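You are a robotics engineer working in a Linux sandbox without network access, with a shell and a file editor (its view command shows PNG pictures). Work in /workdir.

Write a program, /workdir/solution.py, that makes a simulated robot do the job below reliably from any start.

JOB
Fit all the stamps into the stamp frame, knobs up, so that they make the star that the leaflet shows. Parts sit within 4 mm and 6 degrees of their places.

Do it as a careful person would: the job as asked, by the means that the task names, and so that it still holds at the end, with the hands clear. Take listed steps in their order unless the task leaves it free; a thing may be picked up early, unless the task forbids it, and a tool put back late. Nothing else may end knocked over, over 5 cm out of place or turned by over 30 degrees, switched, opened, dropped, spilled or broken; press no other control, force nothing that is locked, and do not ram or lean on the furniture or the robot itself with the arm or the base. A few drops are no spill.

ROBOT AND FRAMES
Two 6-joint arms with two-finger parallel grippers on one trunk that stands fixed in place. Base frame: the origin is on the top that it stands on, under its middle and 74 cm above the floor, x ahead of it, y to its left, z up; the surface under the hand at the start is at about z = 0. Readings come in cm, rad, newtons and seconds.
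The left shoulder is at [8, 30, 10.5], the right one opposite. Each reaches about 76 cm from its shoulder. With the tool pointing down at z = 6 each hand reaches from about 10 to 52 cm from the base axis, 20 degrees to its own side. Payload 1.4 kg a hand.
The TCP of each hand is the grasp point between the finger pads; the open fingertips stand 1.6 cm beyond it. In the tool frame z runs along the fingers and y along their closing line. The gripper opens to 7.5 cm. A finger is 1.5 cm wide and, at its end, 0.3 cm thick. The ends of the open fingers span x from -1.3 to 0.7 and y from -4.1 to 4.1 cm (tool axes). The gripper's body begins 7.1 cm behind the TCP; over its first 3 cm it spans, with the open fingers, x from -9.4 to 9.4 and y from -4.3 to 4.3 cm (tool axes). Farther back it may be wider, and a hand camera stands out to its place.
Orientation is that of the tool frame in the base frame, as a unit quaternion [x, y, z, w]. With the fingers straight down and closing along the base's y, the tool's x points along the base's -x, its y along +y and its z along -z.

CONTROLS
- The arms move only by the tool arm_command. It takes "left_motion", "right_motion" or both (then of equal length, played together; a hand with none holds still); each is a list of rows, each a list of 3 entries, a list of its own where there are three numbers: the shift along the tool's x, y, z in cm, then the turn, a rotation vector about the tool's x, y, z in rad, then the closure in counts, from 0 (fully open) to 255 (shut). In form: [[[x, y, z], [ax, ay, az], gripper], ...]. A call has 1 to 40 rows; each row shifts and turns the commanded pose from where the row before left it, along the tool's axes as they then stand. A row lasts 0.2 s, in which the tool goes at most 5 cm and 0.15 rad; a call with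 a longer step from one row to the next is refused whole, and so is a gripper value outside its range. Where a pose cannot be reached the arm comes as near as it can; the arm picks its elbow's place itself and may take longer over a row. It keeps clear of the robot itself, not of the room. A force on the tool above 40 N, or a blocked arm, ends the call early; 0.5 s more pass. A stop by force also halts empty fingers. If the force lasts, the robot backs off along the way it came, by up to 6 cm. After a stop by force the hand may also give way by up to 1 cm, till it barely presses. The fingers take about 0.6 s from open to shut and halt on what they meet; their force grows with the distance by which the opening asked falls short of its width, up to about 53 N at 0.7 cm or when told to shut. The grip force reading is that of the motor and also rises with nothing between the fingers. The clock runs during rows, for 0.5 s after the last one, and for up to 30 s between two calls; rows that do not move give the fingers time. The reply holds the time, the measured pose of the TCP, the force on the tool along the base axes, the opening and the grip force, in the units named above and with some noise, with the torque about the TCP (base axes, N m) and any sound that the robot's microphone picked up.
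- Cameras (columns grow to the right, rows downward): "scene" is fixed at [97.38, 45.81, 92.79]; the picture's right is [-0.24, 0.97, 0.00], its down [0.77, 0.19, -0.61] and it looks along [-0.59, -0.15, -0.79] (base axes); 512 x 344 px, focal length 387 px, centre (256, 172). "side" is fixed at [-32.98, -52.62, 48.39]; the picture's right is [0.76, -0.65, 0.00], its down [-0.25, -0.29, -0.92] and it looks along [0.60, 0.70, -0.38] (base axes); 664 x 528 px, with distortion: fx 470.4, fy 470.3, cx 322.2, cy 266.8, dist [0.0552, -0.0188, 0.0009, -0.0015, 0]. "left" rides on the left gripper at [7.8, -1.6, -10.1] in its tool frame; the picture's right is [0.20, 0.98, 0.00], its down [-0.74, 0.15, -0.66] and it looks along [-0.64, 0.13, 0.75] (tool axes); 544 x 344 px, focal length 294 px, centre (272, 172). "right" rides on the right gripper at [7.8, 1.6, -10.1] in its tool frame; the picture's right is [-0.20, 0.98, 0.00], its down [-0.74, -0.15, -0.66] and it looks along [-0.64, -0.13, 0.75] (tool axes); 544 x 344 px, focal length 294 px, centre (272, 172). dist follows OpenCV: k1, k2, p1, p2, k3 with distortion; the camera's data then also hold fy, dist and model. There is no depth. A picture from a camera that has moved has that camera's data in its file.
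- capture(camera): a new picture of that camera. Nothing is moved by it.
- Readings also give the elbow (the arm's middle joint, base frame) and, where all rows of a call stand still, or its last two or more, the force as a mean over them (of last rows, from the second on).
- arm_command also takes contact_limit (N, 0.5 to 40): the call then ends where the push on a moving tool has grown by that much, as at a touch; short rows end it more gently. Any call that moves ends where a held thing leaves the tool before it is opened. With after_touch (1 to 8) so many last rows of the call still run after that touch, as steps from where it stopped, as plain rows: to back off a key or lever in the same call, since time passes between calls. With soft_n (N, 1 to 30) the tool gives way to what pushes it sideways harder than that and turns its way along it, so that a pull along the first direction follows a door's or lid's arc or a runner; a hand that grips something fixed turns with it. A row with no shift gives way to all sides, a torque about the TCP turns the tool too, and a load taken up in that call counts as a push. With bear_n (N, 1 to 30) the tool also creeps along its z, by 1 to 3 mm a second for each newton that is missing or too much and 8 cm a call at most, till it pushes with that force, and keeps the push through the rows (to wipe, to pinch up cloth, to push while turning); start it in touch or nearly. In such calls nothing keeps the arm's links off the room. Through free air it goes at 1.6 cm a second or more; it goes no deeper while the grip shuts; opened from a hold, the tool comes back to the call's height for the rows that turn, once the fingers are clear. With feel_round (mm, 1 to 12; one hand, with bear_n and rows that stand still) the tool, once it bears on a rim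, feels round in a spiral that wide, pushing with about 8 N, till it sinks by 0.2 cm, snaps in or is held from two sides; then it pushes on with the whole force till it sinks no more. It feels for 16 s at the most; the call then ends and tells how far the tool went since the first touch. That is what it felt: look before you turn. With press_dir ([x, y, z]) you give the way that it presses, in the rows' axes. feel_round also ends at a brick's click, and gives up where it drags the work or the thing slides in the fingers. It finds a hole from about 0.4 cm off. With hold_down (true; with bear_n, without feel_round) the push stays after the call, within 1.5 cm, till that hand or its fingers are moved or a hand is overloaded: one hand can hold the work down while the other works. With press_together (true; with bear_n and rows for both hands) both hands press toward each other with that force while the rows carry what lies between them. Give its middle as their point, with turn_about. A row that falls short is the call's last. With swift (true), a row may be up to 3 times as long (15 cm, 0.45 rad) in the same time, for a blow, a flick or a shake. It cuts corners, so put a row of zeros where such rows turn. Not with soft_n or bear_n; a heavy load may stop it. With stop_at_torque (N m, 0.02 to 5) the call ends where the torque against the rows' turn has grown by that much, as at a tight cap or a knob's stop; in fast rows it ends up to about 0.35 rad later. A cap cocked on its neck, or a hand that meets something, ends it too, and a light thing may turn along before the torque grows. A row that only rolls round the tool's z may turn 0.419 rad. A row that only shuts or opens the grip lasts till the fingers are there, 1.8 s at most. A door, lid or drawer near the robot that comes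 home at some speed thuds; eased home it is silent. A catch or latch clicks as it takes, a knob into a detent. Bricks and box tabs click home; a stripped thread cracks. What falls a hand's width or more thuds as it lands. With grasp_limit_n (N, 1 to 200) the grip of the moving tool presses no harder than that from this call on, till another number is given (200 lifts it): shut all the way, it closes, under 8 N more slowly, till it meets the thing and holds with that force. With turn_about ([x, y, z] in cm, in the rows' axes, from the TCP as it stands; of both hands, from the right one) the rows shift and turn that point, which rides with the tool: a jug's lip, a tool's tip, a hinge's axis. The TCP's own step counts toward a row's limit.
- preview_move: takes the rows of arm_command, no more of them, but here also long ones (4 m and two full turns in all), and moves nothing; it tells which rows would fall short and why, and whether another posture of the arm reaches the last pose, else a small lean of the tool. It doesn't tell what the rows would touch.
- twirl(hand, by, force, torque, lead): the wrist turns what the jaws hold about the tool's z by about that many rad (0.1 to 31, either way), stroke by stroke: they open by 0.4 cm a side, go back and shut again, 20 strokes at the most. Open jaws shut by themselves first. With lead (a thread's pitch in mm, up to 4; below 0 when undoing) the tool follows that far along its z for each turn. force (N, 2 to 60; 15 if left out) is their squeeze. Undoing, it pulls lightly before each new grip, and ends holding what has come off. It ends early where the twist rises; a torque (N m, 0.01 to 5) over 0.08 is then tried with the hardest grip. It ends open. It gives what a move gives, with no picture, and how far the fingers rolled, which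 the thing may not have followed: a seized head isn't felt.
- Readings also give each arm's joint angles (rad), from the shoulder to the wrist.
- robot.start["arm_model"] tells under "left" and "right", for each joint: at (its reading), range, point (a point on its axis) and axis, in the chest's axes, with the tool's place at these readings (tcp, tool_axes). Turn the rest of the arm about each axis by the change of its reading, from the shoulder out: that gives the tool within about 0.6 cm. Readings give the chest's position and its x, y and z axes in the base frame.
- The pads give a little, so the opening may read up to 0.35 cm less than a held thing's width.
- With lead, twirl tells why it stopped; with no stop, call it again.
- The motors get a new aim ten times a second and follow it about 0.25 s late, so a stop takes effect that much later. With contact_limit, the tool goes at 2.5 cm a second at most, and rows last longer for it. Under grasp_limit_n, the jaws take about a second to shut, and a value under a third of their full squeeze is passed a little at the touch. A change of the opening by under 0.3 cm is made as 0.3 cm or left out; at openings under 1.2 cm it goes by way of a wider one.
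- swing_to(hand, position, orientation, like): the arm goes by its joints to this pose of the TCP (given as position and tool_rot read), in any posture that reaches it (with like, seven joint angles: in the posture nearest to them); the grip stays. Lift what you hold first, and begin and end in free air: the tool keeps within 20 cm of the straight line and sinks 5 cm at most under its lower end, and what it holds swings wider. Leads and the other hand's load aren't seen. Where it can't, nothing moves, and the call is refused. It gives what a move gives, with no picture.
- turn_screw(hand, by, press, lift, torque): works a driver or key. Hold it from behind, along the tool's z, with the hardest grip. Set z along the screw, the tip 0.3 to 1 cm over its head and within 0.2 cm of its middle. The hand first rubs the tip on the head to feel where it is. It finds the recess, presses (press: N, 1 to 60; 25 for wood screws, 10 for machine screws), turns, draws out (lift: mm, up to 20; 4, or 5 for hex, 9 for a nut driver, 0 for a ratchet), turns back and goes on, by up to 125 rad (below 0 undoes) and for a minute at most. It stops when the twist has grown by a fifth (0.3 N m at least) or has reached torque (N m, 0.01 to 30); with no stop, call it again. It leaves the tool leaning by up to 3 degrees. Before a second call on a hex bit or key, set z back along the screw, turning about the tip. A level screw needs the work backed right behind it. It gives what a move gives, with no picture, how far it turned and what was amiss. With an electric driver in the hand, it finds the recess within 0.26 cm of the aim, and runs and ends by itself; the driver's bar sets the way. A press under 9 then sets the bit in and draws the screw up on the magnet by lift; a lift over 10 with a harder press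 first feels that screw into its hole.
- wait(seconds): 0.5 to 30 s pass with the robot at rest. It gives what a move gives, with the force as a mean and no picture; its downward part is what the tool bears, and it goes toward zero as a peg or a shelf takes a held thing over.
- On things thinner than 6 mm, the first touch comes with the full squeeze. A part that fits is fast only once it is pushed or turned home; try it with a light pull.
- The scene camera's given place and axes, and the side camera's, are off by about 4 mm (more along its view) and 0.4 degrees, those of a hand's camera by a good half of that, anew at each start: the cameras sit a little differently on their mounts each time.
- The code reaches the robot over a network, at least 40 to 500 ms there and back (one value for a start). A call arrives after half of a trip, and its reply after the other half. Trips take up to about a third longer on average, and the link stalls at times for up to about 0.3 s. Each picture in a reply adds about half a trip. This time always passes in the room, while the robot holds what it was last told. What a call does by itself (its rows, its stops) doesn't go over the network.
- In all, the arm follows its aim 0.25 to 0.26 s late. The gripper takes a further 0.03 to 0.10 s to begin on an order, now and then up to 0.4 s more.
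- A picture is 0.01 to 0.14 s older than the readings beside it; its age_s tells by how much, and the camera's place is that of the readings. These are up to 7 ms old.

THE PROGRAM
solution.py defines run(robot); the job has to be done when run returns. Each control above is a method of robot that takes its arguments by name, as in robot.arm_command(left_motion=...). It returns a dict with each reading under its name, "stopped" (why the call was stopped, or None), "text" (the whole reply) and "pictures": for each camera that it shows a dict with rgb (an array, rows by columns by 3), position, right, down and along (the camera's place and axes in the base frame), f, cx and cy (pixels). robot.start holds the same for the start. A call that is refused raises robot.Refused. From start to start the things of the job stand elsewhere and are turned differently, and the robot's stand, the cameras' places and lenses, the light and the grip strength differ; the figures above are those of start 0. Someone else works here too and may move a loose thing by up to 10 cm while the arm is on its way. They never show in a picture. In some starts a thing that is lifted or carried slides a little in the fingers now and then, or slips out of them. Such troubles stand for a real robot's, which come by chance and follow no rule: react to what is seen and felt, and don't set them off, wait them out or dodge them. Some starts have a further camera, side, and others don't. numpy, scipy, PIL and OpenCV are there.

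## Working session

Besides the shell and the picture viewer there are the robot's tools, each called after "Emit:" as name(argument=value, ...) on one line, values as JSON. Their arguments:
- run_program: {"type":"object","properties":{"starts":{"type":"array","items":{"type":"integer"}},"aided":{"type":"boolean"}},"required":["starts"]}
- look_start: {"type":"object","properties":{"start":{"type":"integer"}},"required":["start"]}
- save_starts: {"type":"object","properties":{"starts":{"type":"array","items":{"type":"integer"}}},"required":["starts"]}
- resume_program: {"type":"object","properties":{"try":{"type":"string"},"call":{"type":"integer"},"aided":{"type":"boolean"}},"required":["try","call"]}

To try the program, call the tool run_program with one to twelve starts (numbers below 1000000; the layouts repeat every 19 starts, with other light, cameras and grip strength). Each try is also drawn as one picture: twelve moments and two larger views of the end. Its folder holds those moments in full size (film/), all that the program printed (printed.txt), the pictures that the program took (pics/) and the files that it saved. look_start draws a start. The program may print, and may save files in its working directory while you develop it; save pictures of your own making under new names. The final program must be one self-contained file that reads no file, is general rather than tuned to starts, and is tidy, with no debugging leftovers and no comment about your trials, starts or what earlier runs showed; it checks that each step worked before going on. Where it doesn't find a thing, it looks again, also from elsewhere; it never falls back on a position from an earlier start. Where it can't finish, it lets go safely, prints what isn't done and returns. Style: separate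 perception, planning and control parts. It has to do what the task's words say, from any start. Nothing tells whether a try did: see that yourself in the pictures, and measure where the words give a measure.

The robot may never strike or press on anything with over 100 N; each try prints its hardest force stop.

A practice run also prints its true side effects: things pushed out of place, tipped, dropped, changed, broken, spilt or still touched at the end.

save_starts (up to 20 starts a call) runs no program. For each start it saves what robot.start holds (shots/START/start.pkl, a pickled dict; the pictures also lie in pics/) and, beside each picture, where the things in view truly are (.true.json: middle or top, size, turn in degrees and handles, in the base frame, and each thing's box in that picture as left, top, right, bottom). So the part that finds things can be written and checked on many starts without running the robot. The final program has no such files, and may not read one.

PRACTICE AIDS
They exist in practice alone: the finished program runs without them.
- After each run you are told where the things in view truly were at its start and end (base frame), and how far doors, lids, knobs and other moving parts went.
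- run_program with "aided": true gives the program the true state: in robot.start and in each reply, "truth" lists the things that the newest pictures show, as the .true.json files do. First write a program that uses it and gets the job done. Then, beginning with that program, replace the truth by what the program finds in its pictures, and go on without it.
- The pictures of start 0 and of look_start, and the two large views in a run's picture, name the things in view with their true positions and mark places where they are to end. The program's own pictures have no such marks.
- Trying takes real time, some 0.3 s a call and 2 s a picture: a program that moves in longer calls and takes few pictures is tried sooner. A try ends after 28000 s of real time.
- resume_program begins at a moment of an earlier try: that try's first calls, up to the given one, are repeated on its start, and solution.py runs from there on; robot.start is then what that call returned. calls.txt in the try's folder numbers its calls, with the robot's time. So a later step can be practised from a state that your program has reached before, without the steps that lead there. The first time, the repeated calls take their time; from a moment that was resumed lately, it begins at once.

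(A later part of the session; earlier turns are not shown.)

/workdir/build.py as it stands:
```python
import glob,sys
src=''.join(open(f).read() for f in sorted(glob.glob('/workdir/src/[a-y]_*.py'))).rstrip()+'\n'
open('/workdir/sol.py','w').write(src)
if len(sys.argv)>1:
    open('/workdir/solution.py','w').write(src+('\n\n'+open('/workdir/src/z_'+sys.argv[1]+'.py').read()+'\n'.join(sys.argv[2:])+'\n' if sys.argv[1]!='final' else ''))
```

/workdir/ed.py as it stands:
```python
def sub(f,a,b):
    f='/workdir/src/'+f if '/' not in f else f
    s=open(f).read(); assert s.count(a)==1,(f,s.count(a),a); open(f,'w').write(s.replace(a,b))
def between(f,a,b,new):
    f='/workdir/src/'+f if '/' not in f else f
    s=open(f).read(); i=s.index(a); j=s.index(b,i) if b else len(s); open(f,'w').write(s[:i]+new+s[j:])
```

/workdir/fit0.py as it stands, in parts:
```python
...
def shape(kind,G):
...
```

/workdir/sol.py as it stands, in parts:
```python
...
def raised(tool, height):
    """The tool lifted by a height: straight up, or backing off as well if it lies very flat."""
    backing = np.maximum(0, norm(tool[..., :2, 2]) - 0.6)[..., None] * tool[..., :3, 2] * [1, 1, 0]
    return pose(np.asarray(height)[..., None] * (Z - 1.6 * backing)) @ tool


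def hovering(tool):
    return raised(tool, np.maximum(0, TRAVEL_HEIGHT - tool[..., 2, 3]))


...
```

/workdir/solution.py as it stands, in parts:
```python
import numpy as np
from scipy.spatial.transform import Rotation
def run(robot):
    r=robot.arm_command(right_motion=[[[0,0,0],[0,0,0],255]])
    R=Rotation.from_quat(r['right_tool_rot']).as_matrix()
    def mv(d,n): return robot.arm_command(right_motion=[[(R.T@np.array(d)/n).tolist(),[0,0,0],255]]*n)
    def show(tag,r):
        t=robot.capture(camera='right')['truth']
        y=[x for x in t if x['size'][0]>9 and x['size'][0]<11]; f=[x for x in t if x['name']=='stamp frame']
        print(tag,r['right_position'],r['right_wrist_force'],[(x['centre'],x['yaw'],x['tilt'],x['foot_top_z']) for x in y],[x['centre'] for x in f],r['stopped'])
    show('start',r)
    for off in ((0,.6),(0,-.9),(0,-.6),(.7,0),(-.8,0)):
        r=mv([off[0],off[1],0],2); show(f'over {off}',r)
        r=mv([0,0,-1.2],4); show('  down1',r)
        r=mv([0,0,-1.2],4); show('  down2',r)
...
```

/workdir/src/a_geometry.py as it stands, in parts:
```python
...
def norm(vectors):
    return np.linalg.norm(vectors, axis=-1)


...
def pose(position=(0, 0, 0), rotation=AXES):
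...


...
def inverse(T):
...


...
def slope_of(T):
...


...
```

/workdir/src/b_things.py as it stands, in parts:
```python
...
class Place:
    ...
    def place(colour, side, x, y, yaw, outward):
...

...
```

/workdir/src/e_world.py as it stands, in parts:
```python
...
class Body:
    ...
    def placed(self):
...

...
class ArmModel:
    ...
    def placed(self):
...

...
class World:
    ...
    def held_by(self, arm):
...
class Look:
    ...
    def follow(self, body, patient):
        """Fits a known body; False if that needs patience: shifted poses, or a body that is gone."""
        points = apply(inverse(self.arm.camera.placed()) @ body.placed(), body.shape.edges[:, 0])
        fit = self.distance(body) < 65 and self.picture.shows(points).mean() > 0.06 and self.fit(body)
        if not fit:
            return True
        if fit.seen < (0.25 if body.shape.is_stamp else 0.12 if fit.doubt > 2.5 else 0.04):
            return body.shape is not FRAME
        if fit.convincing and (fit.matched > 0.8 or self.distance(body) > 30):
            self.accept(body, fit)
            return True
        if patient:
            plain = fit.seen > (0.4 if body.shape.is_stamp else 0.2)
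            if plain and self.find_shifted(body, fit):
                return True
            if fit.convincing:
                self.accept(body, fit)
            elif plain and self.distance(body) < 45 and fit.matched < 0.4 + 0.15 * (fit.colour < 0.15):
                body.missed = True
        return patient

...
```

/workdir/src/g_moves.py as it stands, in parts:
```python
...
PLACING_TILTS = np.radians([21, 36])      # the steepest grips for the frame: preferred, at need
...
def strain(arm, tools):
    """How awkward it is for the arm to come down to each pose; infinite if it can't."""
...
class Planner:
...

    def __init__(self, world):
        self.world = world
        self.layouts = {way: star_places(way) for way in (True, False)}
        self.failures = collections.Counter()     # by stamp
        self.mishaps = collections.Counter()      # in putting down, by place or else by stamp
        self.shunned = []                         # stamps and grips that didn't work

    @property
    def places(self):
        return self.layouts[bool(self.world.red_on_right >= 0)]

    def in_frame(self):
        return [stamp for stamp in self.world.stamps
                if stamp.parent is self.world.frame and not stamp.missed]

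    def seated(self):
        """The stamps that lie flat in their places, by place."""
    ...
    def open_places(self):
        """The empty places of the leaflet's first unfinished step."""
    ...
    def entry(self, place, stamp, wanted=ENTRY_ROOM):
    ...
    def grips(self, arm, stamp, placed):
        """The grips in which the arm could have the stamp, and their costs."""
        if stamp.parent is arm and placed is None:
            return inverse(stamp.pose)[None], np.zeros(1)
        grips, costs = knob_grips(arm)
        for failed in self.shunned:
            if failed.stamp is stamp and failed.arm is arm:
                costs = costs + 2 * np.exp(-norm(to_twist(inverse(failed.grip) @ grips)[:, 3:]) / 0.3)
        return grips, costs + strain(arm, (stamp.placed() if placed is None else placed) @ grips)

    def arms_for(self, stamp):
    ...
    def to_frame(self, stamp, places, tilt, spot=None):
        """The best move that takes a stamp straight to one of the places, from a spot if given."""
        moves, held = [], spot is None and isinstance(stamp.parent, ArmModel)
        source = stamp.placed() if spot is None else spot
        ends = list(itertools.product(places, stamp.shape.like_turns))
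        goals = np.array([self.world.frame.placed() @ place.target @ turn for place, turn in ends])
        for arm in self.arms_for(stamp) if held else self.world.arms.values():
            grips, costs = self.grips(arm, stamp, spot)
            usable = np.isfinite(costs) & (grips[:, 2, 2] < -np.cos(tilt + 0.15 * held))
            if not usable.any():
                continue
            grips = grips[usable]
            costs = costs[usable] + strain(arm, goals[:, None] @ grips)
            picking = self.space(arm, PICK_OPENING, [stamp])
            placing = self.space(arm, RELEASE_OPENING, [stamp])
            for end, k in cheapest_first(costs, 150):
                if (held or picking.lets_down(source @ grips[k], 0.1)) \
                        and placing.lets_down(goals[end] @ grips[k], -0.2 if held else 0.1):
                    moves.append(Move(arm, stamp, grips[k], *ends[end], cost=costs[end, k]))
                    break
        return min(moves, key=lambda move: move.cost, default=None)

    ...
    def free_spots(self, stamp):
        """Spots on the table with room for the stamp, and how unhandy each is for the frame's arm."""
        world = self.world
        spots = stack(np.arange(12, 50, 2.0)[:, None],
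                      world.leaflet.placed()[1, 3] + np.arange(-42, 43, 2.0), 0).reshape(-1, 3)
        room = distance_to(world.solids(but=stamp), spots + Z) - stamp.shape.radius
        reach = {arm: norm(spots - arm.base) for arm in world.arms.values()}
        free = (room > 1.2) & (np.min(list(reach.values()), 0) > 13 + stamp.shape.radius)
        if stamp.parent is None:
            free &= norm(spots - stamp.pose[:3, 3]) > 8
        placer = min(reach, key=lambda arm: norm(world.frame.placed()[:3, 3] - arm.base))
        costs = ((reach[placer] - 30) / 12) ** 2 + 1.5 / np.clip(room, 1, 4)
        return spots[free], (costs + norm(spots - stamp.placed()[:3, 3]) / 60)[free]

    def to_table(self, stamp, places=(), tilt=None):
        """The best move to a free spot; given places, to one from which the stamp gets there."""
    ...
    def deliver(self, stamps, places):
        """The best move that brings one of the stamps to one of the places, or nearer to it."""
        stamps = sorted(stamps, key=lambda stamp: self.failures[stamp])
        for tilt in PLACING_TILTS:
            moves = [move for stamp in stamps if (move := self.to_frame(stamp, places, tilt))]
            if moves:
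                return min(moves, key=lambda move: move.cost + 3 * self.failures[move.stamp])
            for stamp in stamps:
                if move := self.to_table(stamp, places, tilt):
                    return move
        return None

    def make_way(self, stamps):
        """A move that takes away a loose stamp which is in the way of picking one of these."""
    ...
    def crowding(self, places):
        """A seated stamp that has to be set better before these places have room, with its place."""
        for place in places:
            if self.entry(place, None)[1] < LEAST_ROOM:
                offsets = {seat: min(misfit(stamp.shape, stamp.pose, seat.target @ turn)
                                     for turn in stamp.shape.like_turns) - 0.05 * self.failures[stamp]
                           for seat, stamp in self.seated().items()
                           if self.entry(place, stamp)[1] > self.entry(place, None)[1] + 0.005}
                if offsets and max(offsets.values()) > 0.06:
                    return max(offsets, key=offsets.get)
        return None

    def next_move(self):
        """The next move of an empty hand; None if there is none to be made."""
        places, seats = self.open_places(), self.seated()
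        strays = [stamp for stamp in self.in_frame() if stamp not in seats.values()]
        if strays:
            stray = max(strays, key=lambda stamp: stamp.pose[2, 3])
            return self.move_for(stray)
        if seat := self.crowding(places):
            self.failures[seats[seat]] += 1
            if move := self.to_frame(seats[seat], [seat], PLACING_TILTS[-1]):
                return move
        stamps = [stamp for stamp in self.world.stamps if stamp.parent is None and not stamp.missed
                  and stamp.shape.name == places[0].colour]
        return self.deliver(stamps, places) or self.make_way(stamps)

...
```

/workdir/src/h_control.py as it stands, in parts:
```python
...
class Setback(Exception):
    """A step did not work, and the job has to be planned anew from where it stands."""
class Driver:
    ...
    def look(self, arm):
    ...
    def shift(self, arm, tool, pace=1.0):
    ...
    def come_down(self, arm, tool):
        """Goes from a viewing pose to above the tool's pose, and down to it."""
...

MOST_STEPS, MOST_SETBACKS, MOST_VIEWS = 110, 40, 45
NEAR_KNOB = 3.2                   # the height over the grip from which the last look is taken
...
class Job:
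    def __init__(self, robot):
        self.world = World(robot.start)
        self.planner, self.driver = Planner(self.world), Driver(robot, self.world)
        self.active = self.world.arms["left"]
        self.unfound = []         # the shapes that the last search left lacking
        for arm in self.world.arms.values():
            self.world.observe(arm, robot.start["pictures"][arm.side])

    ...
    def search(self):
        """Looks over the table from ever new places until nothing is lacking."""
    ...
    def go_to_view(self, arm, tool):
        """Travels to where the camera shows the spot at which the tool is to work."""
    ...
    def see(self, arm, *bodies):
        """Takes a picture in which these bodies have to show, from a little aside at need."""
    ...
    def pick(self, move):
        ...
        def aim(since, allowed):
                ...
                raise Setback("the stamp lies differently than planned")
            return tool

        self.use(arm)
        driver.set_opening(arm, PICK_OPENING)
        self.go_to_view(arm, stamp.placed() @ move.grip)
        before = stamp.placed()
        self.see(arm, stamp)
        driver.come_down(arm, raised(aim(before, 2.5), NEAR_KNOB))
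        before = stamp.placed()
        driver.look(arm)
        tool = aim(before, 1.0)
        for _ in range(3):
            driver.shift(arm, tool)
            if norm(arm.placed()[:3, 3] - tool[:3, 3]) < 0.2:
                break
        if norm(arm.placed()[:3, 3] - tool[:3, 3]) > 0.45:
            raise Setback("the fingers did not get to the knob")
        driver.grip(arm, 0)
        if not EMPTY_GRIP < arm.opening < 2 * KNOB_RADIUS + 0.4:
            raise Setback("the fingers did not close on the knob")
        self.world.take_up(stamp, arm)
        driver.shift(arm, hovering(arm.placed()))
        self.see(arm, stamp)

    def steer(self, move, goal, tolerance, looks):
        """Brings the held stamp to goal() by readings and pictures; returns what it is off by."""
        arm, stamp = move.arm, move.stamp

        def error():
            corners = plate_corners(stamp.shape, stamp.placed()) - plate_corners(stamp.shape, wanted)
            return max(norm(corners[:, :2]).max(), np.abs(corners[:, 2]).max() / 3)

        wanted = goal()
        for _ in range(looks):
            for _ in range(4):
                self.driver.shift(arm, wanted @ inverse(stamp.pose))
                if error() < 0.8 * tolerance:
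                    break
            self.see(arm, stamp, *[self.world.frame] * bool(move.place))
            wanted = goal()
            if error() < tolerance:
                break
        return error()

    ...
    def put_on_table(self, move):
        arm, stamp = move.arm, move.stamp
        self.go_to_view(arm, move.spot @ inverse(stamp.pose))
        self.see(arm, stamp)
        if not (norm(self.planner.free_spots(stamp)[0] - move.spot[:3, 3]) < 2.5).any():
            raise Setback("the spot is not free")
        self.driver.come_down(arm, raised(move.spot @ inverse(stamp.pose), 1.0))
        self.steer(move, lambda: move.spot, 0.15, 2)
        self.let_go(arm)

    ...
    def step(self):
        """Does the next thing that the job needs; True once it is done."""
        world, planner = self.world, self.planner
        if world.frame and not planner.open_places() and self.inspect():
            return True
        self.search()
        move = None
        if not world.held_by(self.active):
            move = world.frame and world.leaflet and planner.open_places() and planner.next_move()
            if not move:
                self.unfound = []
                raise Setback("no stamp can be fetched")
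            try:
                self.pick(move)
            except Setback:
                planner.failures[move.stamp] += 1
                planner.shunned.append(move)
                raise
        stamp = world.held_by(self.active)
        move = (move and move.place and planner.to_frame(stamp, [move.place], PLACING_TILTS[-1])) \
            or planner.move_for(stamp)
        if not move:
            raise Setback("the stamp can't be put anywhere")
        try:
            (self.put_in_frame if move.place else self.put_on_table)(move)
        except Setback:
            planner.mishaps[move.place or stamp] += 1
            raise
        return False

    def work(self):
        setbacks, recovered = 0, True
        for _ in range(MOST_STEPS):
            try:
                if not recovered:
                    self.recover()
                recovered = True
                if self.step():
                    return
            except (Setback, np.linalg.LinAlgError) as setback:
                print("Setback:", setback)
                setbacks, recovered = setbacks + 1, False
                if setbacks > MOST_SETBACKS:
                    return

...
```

```bash
cd /workdir && cat > /tmp/e4.py <<'E'
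import sys; sys.path.insert(0,'/workdir')
from ed import *
between('g_moves.py','        self.failures = collections','    @property\n    def places','''        self.failed = []                          # moves that didn't work
        self.resettings = collections.Counter()   # how often each seated stamp was set anew

    def failures(self, stamp=None, place=None):
        return sum(move.stamp is stamp or place is not None and move.place is place for move in self.failed)

''')
sub('g_moves.py','for failed in self.shunned:','for failed in self.failed:')
sub('g_moves.py','''            costs = costs[usable] + strain(arm, goals[:, None] @ grips)
''','''            costs = costs[usable] + strain(arm, goals[:, None] @ grips) + setbacks[:, None]
''')
sub('g_moves.py','''        for arm in self.arms_for(stamp) if held else''','''        setbacks = np.array([0.7 * self.failures(place=place) for place, _ in ends])
        for arm in self.arms_for(stamp) if held else''')
sub('g_moves.py','''        return spots[free], (costs''','''        for failed in self.failed:
            if failed.spot is not None:
                costs = costs + 2 * np.exp(-norm(spots - failed.spot[:3, 3]) / 5)
        return spots[free], (costs''')
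sub('g_moves.py','key=lambda stamp: self.failures[stamp])','key=self.failures)')
sub('g_moves.py','3 * self.failures[move.stamp]','self.failures(move.stamp)')
sub('g_moves.py','- 0.05 * self.failures[stamp]','- 0.05 * self.resettings[stamp]')
between('g_moves.py','    def next_move(self)',None,'''    def strays(self):
        """The stamps that lie in the frame out of place, or anywhere askew, the highest first."""
        seated = self.seated().values()
        strays = [stamp for stamp in self.world.stamps if not stamp.missed and stamp not in seated
                  and (stamp.parent is self.world.frame or slope_of(stamp.pose) > 0.15 or stamp.pose[2, 3] > 0.8)]
        return sorted(strays, key=lambda stamp: self.failures(stamp) - stamp.placed()[2, 3])

    def next_move(self):
        """The next move of an empty hand; None if there is none to be made."""
        places, seats = self.open_places(), self.seated()
        for stray in self.strays():
            if move := self.move_for(stray):
                return move
        if seat := self.crowding(places):
            self.resettings[seats[seat]] += 1
            if move := self.to_frame(seats[seat], [seat], PLACING_TILTS[-1]):
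                return move
        stamps = [stamp for stamp in self.world.stamps if stamp.parent is None and not stamp.missed
                  and stamp.shape.name == places[0].colour]
        return self.deliver(stamps, places) or self.make_way(stamps)

    def move_for(self, stamp):
        """Where a held or stray stamp goes: toward its place if its step has come, else aside."""
        places = [place for place in self.open_places()
                  if place.colour == stamp.shape.name and self.entry(place, stamp)[1] > 0]
        return (places and self.deliver([stamp], places)) or self.to_table(stamp)


''')
between('h_control.py','        self.search()\n        move = None','    def work(self','''        self.search()
        stamp = world.held_by(self.active)
        if stamp:
            self.retries += 1
            move = self.retries <= MOST_RETRIES and planner.move_for(stamp)
        else:
            move = world.frame and world.leaflet and planner.open_places() and planner.next_move()
            if not move:
                self.unfound = []
                raise Setback("no stamp can be fetched")
            self.attempt(self.pick, move)
            stamp, self.retries = move.stamp, 0
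            move = (move.place and planner.to_frame(stamp, [move.place], PLACING_TILTS[-1])
                    or planner.move_for(stamp))
        if not (move := move or planner.to_table(stamp)):
            raise Setback("the stamp can't be put anywhere")
        self.attempt(self.put_in_frame if move.place else self.put_on_table, move)
        return False

    def attempt(self, action, move):
        try:
            action(move)
        except Setback:
            self.planner.failed.append(move)
            raise

''')
sub('h_control.py','MOST_STEPS, MOST_SETBACKS, MOST_VIEWS = 110, 40, 45','MOST_STEPS, MOST_SETBACKS, MOST_RETRIES, MOST_VIEWS = 110, 40, 3, 45')
sub('h_control.py','''        self.unfound = []         # the''','''        self.retries = 0          # with the stamp that is held, in its present grip
        self.unfound = []         # the''')
sub('h_control.py','''        driver.come_down(arm, raised(aim(before, 2.5), NEAR_KNOB))
''','''        aim(before, 2.5)
        driver.come_down(arm, stamp.placed() @ raised(move.grip, NEAR_KNOB))
''')
sub('h_control.py','''        self.go_to_view(arm, move.spot @ inverse(stamp.pose))
        self.see(arm, stamp)
''','''        self.go_to_view(arm, move.spot @ inverse(stamp.pose))
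        self.driver.look(arm)
''')
sub('h_control.py','''            self.see(arm, stamp, *[self.world.frame] * bool(move.place))
''','''            self.see(arm, *((stamp, self.world.frame) if move.place else ()))
''')
sub('h_control.py','''        driver.shift(arm, hovering(arm.placed()))
        self.see(arm, stamp)
''','''        driver.shift(arm, hovering(arm.placed()))
        driver.look(arm)
''')
sub('e_world.py','''                body.missed = True
        return patient''','''                body.missed = not isinstance(body.parent, ArmModel)
        return patient''')
sub('h_control.py','''            if world.frame and not planner''','''            if world.frame and not planner''') if False else None
E
python /tmp/e4.py && python build.py dev MOST_SETBACKS=8 && cat mock.py | head -80; export OMP_NUM_THREADS=1; timeout 200 python mock.py 3 10
```

```text
import sys,time,traceback; import sol; from sol import *; from viz import truth_poses; from common import start,truth
np.set_printoptions(precision=1,suppress=True,linewidth=200)
class Fake:
    class Refused(Exception): pass
    def __init__(s,i):
        s.start=start(i); s.cmd={k:read_pose(s.start,k) for k in ('left','right')}; s.base={k:np.r_[s.start['arm_model'][k]['point'][0][:2],0] for k in s.cmd}
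        s.q={k:joints_of(s.base[k],s.cmd[k]) for k in s.cmd}; s.w={k:7.5 for k in s.cmd}; s.t=0; s.pics=0; s.calls=0
    def capture(s,camera): s.pics+=1; return {'pictures':{camera:None}}
    def arm_command(s,**kw):
        s.calls+=1
        for k,rows in kw.items():
            k=k.split('_')[0]; assert 1<=len(rows)<=40
            for p,r,g in rows:
                assert norm(np.array(p))<=5 and norm(np.array(r))<=.15,(p,r)
                s.cmd[k]=s.cmd[k]@from_twist(np.r_[p,r]); x=joints_of(s.base[k],s.cmd[k])-s.q[k]; s.q[k]=s.q[k]+x-FRICTION*np.tanh(x/FRICTION); s.t+=.2
            s.w[k]=7.5*(1-g/255); T=chain(s.base[k],s.q[k])[0]
            if s.w[k]<1.4 and any(b.parent is s.world.arms[k] or norm(apply(b.placed(),np.array([3.05*Z]))[0]-T[:3,3])<1.5 for b in s.world.stamps): s.w[k]=1.4
        s.t+=.7; out={'stopped':None,'text':''}
        for k in s.cmd:
            T=chain(s.base[k],s.q[k])[0]; out[k+'_position']=T[:3,3]; out[k+'_tool_rot']=Rotation.from_matrix(T[:3,:3]).as_quat(); out[k+'_grip_width']=s.w[k]
        return out
def layout(i,rng):
    out=[];n=0
    for k,T in truth_poses(truth(i)):
        T=level_pose(*T[:2,3],yaw_of(T))
        if k=='frame': out.append((FRAME,T)); y0=round(T[1,3]/10)*10; out.append((LEAFLET,level_pose(51,y0+1,0)))
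        else:
            c={'sq':'blue','lt':'white','ysq':'yellow'}.get(k) or ('red','teal')[(n:=n+1)%2]; out.append((STAMPS[c],T))
    for c,shape in STAMPS.items():
        while sum(s is shape for s,_ in out)<(1 if c=='yellow' else 4):
            p=np.array([rng.uniform(10,52),y0+rng.uniform(-52,52),0])
            if distance_to(np.vstack([move_solids(T,s.solids) for s,T in out]),p+.5*Z)>shape.radius+2 and min(norm(p-[6,30,0]),norm(p-[6,-30,0]),norm(p))>12+shape.radius: out.append((shape,level_pose(*p[:2],rng.uniform(0,6.3))))
    return out
def main(i,verbose):
    rob=Fake(i); todo=layout(i,np.random.default_rng(i)); log=[]
    def observe(w,arm,shot):
        rob.world=w; w.pictures+=1; cam=arm.camera.placed()
        def vis(shape,T):
            x,y,z=apply(inverse(cam)@T,shape.edges[:,0]).T; ok=(z>3)&(abs(x)<.9*z)&(abs(y)<.57*z)&(norm(stack(x,y,z))<50)
            if arm.opening<1 and not w.held_by(arm): ok&=(abs(x)>.25*z)|(y<.05*z)
            return ok.mean()>(.6 if shape.is_stamp else .2)
        for k,(shape,T) in list(enumerate(todo))[::-1]:
            if vis(shape,T):
                b=Body(shape,None,T); w.filter.add(b,LEVEL); todo.pop(k); w.stamps.append(b) if shape.is_stamp else setattr(w,shape.name,b)
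        class L: fits={}
        for b in w.things():
            if vis(b.shape,b.placed()):
                b.sightings+=1; b.last_seen=w.pictures; L.fits[b]=1
                if b.shape is LEAFLET: w.red_on_right+=1
        return L
    World.observe=observe; job=Job(rob)
    for name in ('pick','put_in_frame','put_on_table','search'):
        def wrap(name,old):
            def f(m):
                if name=='search':
                    p=rob.pics; old(m)
                    if rob.pics>p: log.append(f'search{rob.pics-p}')
                    return
                if verbose: print(name,m.arm.side,m.stamp.shape.name,m.stamp.placed()[:3,3],round(np.degrees(np.arccos(-m.grip[2,2]))),round(m.cost,1),m.place.nominal[:2,3] if m.place else m.spot[:2,3],round(rob.t),round(time.process_time()-t0,1))
                if name=='put_on_table': log.append(f'{m.arm.side[0]}{np.degrees(np.arccos(-m.grip[2,2])):.0f}')
                return old(m)
            return f
        setattr(job,name,wrap(name,getattr(job,name)))
    t0=time.process_time(); sol.MOST_SETBACKS=3
    job.work(); job.finish(); print(i,'t',round(rob.t),'calls',rob.calls,'pics',rob.pics,'cpu',round(time.process_time()-t0),*log,flush=True)
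if __name__=='__main__':
    for i in sys.argv[1:]: main(int(i),len(sys.argv)==2)Traceback (most recent call last):
  File "/workdir/mock.py", line 67, in <module>
    for i in sys.argv[1:]: main(int(i),len(sys.argv)==2)
                           ~~~~^^^^^^^^^^^^^^^^^^^^^^^^^
  File "/workdir/mock.py", line 65, in main
    job.work(); job.finish(); print(i,'t',round(rob.t),'calls',rob.calls,'pics',rob.pics,'cpu',round(time.process_time()-t0),*log,flush=True)
    ~~~~~~~~^^
  File "/workdir/sol.py", line 1944, in work
    if self.step():
       ~~~~~~~~~^^
  File "/workdir/sol.py", line 1911, in step
    self.search()
    ~~~~~~~~~~~^^
TypeError: main.<locals>.wrap.<locals>.f() missing 1 required positional argument: 'm'
```

```bash
cd /workdir && sed -i 's/def f(m):/def f(m=None):/; s/p=rob.pics; old(m)/p=rob.pics; old()/; s/if b.shape is LEAFLET: w.red_on_right+=1/w.red_on_right+=b.shape is LEAFLET; w.frame_lead+=.15*(b.shape is FRAME)/' mock.py; export OMP_NUM_THREADS=1; (timeout 250 python mock.py 3 16 17 > c1.txt 2>&1 & timeout 250 python mock.py 10 18 0 > c2.txt 2>&1; wait); cat c1.txt c2.txt | cut -c1-200
```

```text
All stamps sit in their places.
3 t 571 calls 321 pics 211 cpu 19 search12 r28 r0 r10 l28 r10 r10 r10
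All stamps sit in their places.
16 t 580 calls 319 pics 211 cpu 30 search11 l10 l10 l48 l10 r35 l20 r10
Setback: no way is free
Setback: the blue one isn't where it was expected
Setback: no stamp can be fetched
Setback: no stamp can be fetched
Not in place: blue, white, white, white, white, red, red, red, red, teal, teal, teal, teal, yellow
17 t 133 calls 71 pics 51 cpu 3 search16 l52
All stamps sit in their places.
10 t 549 calls 301 pics 198 cpu 11 search10 l10 l10 l10 l20 l10
All stamps sit in their places.
18 t 510 calls 279 pics 188 cpu 23 search12 l20 l10 l10
Setback: no stamp can be fetched
Setback: no stamp can be fetched
Setback: no stamp can be fetched
Setback: no stamp can be fetched
Not in place: red, teal, teal, teal, teal, yellow
0 t 327 calls 190 pics 128 cpu 10 search11 l42 r35 r0
```

```bash
cd /workdir && ls && wc -l src/* && cat build.py && cat src/a_geometry.py src/b_things.py
```

```text
build.py
c1.txt
c2.txt
cal.py
cal0.pkl
cal1.pkl
cal2.pkl
cal2.py
common.py
e1.txt
e2.txt
ed.py
ev.py
fa.pkl
fa.txt
fb.pkl
fb.txt
fit0.py
fr1.py
fr2.pkl
fr2.py
kin0.py
lift.py
logs.py
mock.py
mont.py
ov.py
p1.py
p2.py
pics
rec.py
rp.py
runs
shots
slip.py
sol.py
solution.py
solution_dev_old.py
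src
start0
t1.py
t10.py
t11.py
t12.py
t13.py
t14.py
t15.py
t16.py
t17.py
t18.py
t19.py
t2.py
t20.py
t3.py
t4.py
t4b.py
t5.py
t6.py
t7.py
t8.py
t9.py
v
var.py
viz.py
zm.py
   140 src/a_geometry.py
   137 src/b_things.py
    86 src/c_robot.py
   254 src/d_pictures.py
   493 src/e_world.py
   206 src/f_paths.py
   272 src/g_moves.py
   392 src/h_control.py
    67 src/z_dev.py
    30 src/z_steps.py
  2077 total
import glob,sys
src=''.join(open(f).read() for f in sorted(glob.glob('/workdir/src/[a-y]_*.py'))).rstrip()+'\n'
open('/workdir/sol.py','w').write(src)
if len(sys.argv)>1:
    open('/workdir/solution.py','w').write(src+('\n\n'+open('/workdir/src/z_'+sys.argv[1]+'.py').read()+'\n'.join(sys.argv[2:])+'\n' if sys.argv[1]!='final' else ''))
"""Fits the 17 stamps into the stamp frame so that they make the star of the leaflet.

Perception fits models of the frame, the stamps and the leaflet to the hand cameras' pictures
and calibrates the arms from the same fits. Planning chooses arms, grips and free paths.
Control carries each stamp to its place under the camera's watch and checks the result.
Lengths are in cm, angles in rad, poses are 4 x 4 matrices in the base frame.
"""
import collections
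import functools
import itertools
from dataclasses import dataclass

import cv2
import numpy as np
from scipy.spatial.transform import Rotation

# ======================================================================================
# Geometry
# ======================================================================================

X, Y, Z = AXES = np.eye(3)
QUARTER = np.pi / 2


def norm(vectors):
    return np.linalg.norm(vectors, axis=-1)


def unit(vectors):
    return vectors / np.maximum(norm(vectors), 1e-9)[..., None]


def stack(*columns):
    return np.stack(np.broadcast_arrays(*columns), -1).astype(float)


def skew(v):
    return np.array([[0, -v[2], v[1]], [v[2], 0, -v[0]], [-v[1], v[0], 0]])


def about(axis, angle):
    """Rotation matrices about one axis, for an angle or an array of angles."""
    angle, k = np.asarray(angle, float)[..., None, None], skew(axis)
    return AXES + np.sin(angle) * k + (1 - np.cos(angle)) * (k @ k)


def pose(position=(0, 0, 0), rotation=AXES):
    position = np.asarray(position, float)
    T = np.zeros(np.broadcast_shapes(position.shape[:-1], rotation.shape[:-2]) + (4, 4))
    T[..., :3, :3], T[..., :3, 3], T[..., 3, 3] = rotation, position, 1
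    return T


def level_pose(x, y, yaw, z=0.0):
    return pose(stack(x, y, z), about(Z, yaw))


def inverse(T):
    back = np.swapaxes(T[..., :3, :3], -1, -2)
    return pose(-(back @ T[..., :3, 3:])[..., 0], back)


def apply(T, points):
    """Points (n, 3) as placed by a pose or by each of an array of poses."""
    return points @ np.swapaxes(T[..., :3, :3], -1, -2) + T[..., None, :3, 3]


def from_twist(twist):
    return pose(twist[..., :3], Rotation.from_rotvec(twist[..., 3:]).as_matrix())


def to_twist(T):
    return np.concatenate([T[..., :3, 3], Rotation.from_matrix(T[..., :3, :3]).as_rotvec()], -1)


def adjoint(T):
    R = T[:3, :3]
    return np.block([[R, skew(T[:3, 3]) @ R], [0 * R, R]])


def yaw_of(T):
    return np.arctan2(T[1, 0] - T[0, 1], T[0, 0] + T[1, 1])


def slope_of(T):
    return np.arccos(np.clip(T[2, 2], -1, 1))


def square(side):
    return np.array([[-1, -1], [1, -1], [1, 1], [-1, 1]]) * side / 2


def triangle(height):
    """A right-angled triangle about its centroid, the right angle toward +y."""
    return np.array([[-1, -1 / 3], [1, -1 / 3], [0, 2 / 3]]) * height


def circle(radius, count=10):
    angle = np.arange(count) * 2 * np.pi / count
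    return radius * stack(np.cos(angle), np.sin(angle))


def at_height(outline, z):
    return stack(outline[:, 0], outline[:, 1], z)


def prism(outline, bottom, top):
    """A convex solid as 12 planes (outward normal, offset), from a counter-clockwise outline."""
    sides = np.roll(outline, -1, 0) - outline
    normals = unit(stack(sides[:, 1], -sides[:, 0], 0))
    planes = np.vstack([np.c_[normals, (normals[:, :2] * outline).sum(1)],
                        [0, 0, 1, top], [0, 0, -1, -bottom]])
    return np.resize(planes, (12, 4))


def box(x, y, z):
    return prism(np.array([[x[0], y[0]], [x[1], y[0]], [x[1], y[1]], [x[0], y[1]]], float), *z)


def move_solids(T, solids, growth=0.0):
    normals = solids[..., :3] @ T[:3, :3].T
    return np.concatenate([normals, (solids[..., 3] + normals @ T[:3, 3] + growth)[..., None]], -1)


def distance_to(solids, points):
    """A lower bound of each point's distance from the nearest solid, negative inside one."""
    heights = points @ solids[..., :3].reshape(-1, 3).T - solids[..., 3].ravel()
    return heights.reshape(points.shape[:-1] + solids.shape[:2]).max(-1).min(-1)


def in_sight(eye, points, solids):
    """Which of the points can be seen from the eye past the solids."""
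    room = solids[..., 3] - solids[..., :3] @ eye
    rate = np.tensordot(points - eye, solids[..., :3], (1, 2))
    crossing = room / np.where(np.abs(rate) < 1e-9, 1e-9, rate)
    enters = np.where(rate < -1e-9, crossing, 0).max(-1)
    leaves = np.where(rate < -1e-9, 1, crossing).min(-1)
    return ~(enters < np.minimum(leaves, 1)).any(-1)


# ======================================================================================
# The things of the job
# ======================================================================================

PITCH = 5.08                      # the star is drawn on a grid of 4 x 4 such cells
PAD, PLATE, NECK, KNOB_TOP = 0.33, 1.6, 2.2, 4.0     # how high the parts of a stamp reach
KNOB_RADIUS = 0.74
FRAME_OUTER, FRAME_MOUTH, FRAME_INNER = 23.24, 20.72, 20.43
FRAME_FOOT, FRAME_FLOOR, FRAME_RIM = 0.36, 1.6, 2.52
LEAFLET_WIDTH, LEAFLET_HEIGHT, LEAFLET_LEAN = 42.0, 29.7, np.radians(30)
PLAN_MIDDLE, PLAN_SIDE = np.array([14.95, 6.5]), 9.2    # the leaflet's view from above
ORDER = ("blue", "white", "red", "teal", "yellow")      # the leaflet's steps


@dataclass(eq=False)
class Shape:
    """What a thing looks like and what room it takes, in its own frame."""
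    name: str
    edges: np.ndarray             # samples (n, 3, 3): point, tangent, way faced times its trust
    patches: dict                 # colour -> points on the thing that show it
    solids: np.ndarray
    around: np.ndarray = None     # points beside the thing
    outline: np.ndarray = None    # a stamp's plate
    turns: int = 1                # it looks the same in so many turns about z

    @property
    def radius(self):
        return norm(self.edges[:, 0, :2]).max()

    @property
    def like_turns(self):
        return level_pose(0, 0, 2 * np.pi * np.arange(self.turns) / self.turns)

    @property
    def is_stamp(self):
        return self.outline is not None


def edge_samples(corners, step, facing=None, closed=True, trust=1.0):
    """Samples along a polygon's sides; without facing, each faces outward."""
    samples = []
    for a, b in zip(corners, np.roll(corners, -1, 0) if closed else corners[1:]):
        count, along = max(1, round(norm(b - a) / step)), unit(b - a)
        faces = trust * (np.cross(along, Z) if facing is None else facing)
        samples += [(a + (b - a) * (k + 0.5) / count, along, faces) for k in range(count)]
    return np.array(samples)


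def stamp_shape(colour, outline, turns):
    """The edge between the plate's top and a side in view is blurred by a chamfer and a label."""
    size = norm(outline).max()
    uprights = [(np.r_[corner - 0.06 * unit(corner), z], Z, unit(np.r_[corner, 0]))
                for corner in outline for z in (0.7, 1.0, 1.3)]
    edges = np.vstack([edge_samples(at_height(outline[::-1], PLATE), size / 10),
                       edge_samples(at_height(outline, PLATE + 0.03), size / 10, trust=0.15),
                       edge_samples(at_height(outline, PAD), size / 10, trust=0.5), uprights,
                       edge_samples(at_height(circle(0.66, 12)[::-1], KNOB_TOP), 1),
                       edge_samples(at_height(circle(0.42), PLATE), 1)])
    face = np.vstack([edge_samples(at_height(outline * scale, PLATE), size / 4)[:, 0]
                      for scale in (0.82, 0.62)])
    rim = edge_samples(at_height(outline, (PAD + PLATE) / 2), size / 3)
    solids = [prism(outline, PAD, PLATE), prism(circle(KNOB_RADIUS + 0.04), NECK, KNOB_TOP)]
    return Shape(colour, edges, {colour: face}, np.array(solids),
                 rim[:, 0] + 1.1 * rim[:, 2], outline, turns)


def frame_shape():
    outer, inner = FRAME_OUTER / 2, FRAME_INNER / 2
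    edges = np.vstack([edge_samples(at_height(square(FRAME_OUTER), FRAME_RIM), 0.7, Z),
                       edge_samples(at_height(square(FRAME_OUTER), FRAME_FOOT), 1.0),
                       edge_samples(at_height(square(FRAME_MOUTH), FRAME_RIM), 1.0, Z),
                       edge_samples(at_height(square(FRAME_INNER)[::-1], FRAME_FLOOR), 1.5)])
    wall = box((inner + 0.15, outer), (-outer, outer), (FRAME_FOOT, FRAME_RIM))
    solids = [move_solids(level_pose(0, 0, k * QUARTER), wall) for k in range(4)]
    solids.append(prism(square(FRAME_OUTER), FRAME_FOOT, FRAME_FLOOR))
    rim = edge_samples(at_height(square(outer + inner), FRAME_RIM), 1.5)[:, 0]
    around = edge_samples(at_height(square(FRAME_OUTER + 4), 1.4), 2.0)[:, 0]
    return Shape("frame", edges, {"wood": rim}, np.array(solids), around, turns=4)


def on_leaflet(points):
    """From cm right of the leaflet's middle and up from its foot into the leaflet's frame."""
    right, up = np.asarray(points, float).T
    return stack(up * np.sin(LEAFLET_LEAN), -right, up * np.cos(LEAFLET_LEAN) + 0.3)


def leaflet_shape():
    half, scale = LEAFLET_WIDTH / 2, PLAN_SIDE / FRAME_OUTER
    front = np.array([-np.cos(LEAFLET_LEAN), 0, np.sin(LEAFLET_LEAN)])
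    sketch = np.array([[0.0, 4.63], [7.5, 3.27], [9.36, 9.75], [1.84, 10.95]])
    sketches = [sketch + shift for shift in ((0, 0), (-9.7, -1.4), (-19.9, -1.4))]
    border = [[-half, 14], [-half, 0], [half, 0], [half, 14]]
    drawings = [square(PLAN_SIDE) + PLAN_MIDDLE] + sketches
    edges = np.vstack([edge_samples(on_leaflet(border), 1.5, front, closed=False)] +
                      [edge_samples(on_leaflet(lines), 1.0, front) for lines in drawings])
    middles = [PLAN_MIDDLE, sketches[0].mean(0) + [0, 0.3], sketches[1].mean(0) + [0, 1.2]]
    patches = {"yellow": on_leaflet(np.vstack([square(1.6) + middle for middle in middles])),
               "blue": on_leaflet(np.vstack([square(1.2) + corner + PLAN_MIDDLE
                                             for corner in square(3 * PITCH * scale)]))}
    top = on_leaflet([[0, LEAFLET_HEIGHT]])[0]
    solid = box((0, top[0] + 2), (-half, half), (0, top[2]))
    solid[-1] = np.r_[front, 0]
    return Shape("leaflet", edges, patches, solid[None])


STAMPS = {"blue": stamp_shape("blue", square(4.99), 4),
          "white": stamp_shape("white", triangle(4.97), 1),
          "red": stamp_shape("red", triangle(3.48), 1),
          "teal": stamp_shape("teal", triangle(3.48), 1),
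          "yellow": stamp_shape("yellow", square(10.07), 4)}
FRAME, LEAFLET = frame_shape(), leaflet_shape()


@dataclass(eq=False)
class Place:
    """A stamp's place, as poses in the frame."""
    colour: str
    nominal: np.ndarray
    target: np.ndarray            # a little toward the rim, which leaves room for later stamps


def star_places(red_on_right=True):
    """The 17 places in the leaflet's order. Right is as seen from the middle toward a wall."""
    def place(colour, side, x, y, yaw, outward):
        return Place(colour, *(level_pose(0, 0, side * QUARTER) @
                               level_pose(x * PITCH + dx, y * PITCH + dy, yaw, FRAME_FLOOR)
                               for dx, dy in ((0, 0), outward)))

    places = [place("yellow", 0, 0, 0, 0, (0, 0))]
    for side in range(4):
        places.append(place("blue", side, 1.5, 1.5, 0, (0.08, 0.08)))
        places.append(place("white", side, 0, 5 / 3, np.pi, (0, 0.08)))
        for colour, s in (("red", 1), ("teal", -1)) if red_on_right else (("red", -1), ("teal", 1)):
            places.append(place(colour, side, s * 2 / 3, 4 / 3, np.pi + s * np.pi / 4, (s * 0.06, 0.15)))
    return sorted(places, key=lambda p: ORDER.index(p.colour))
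```

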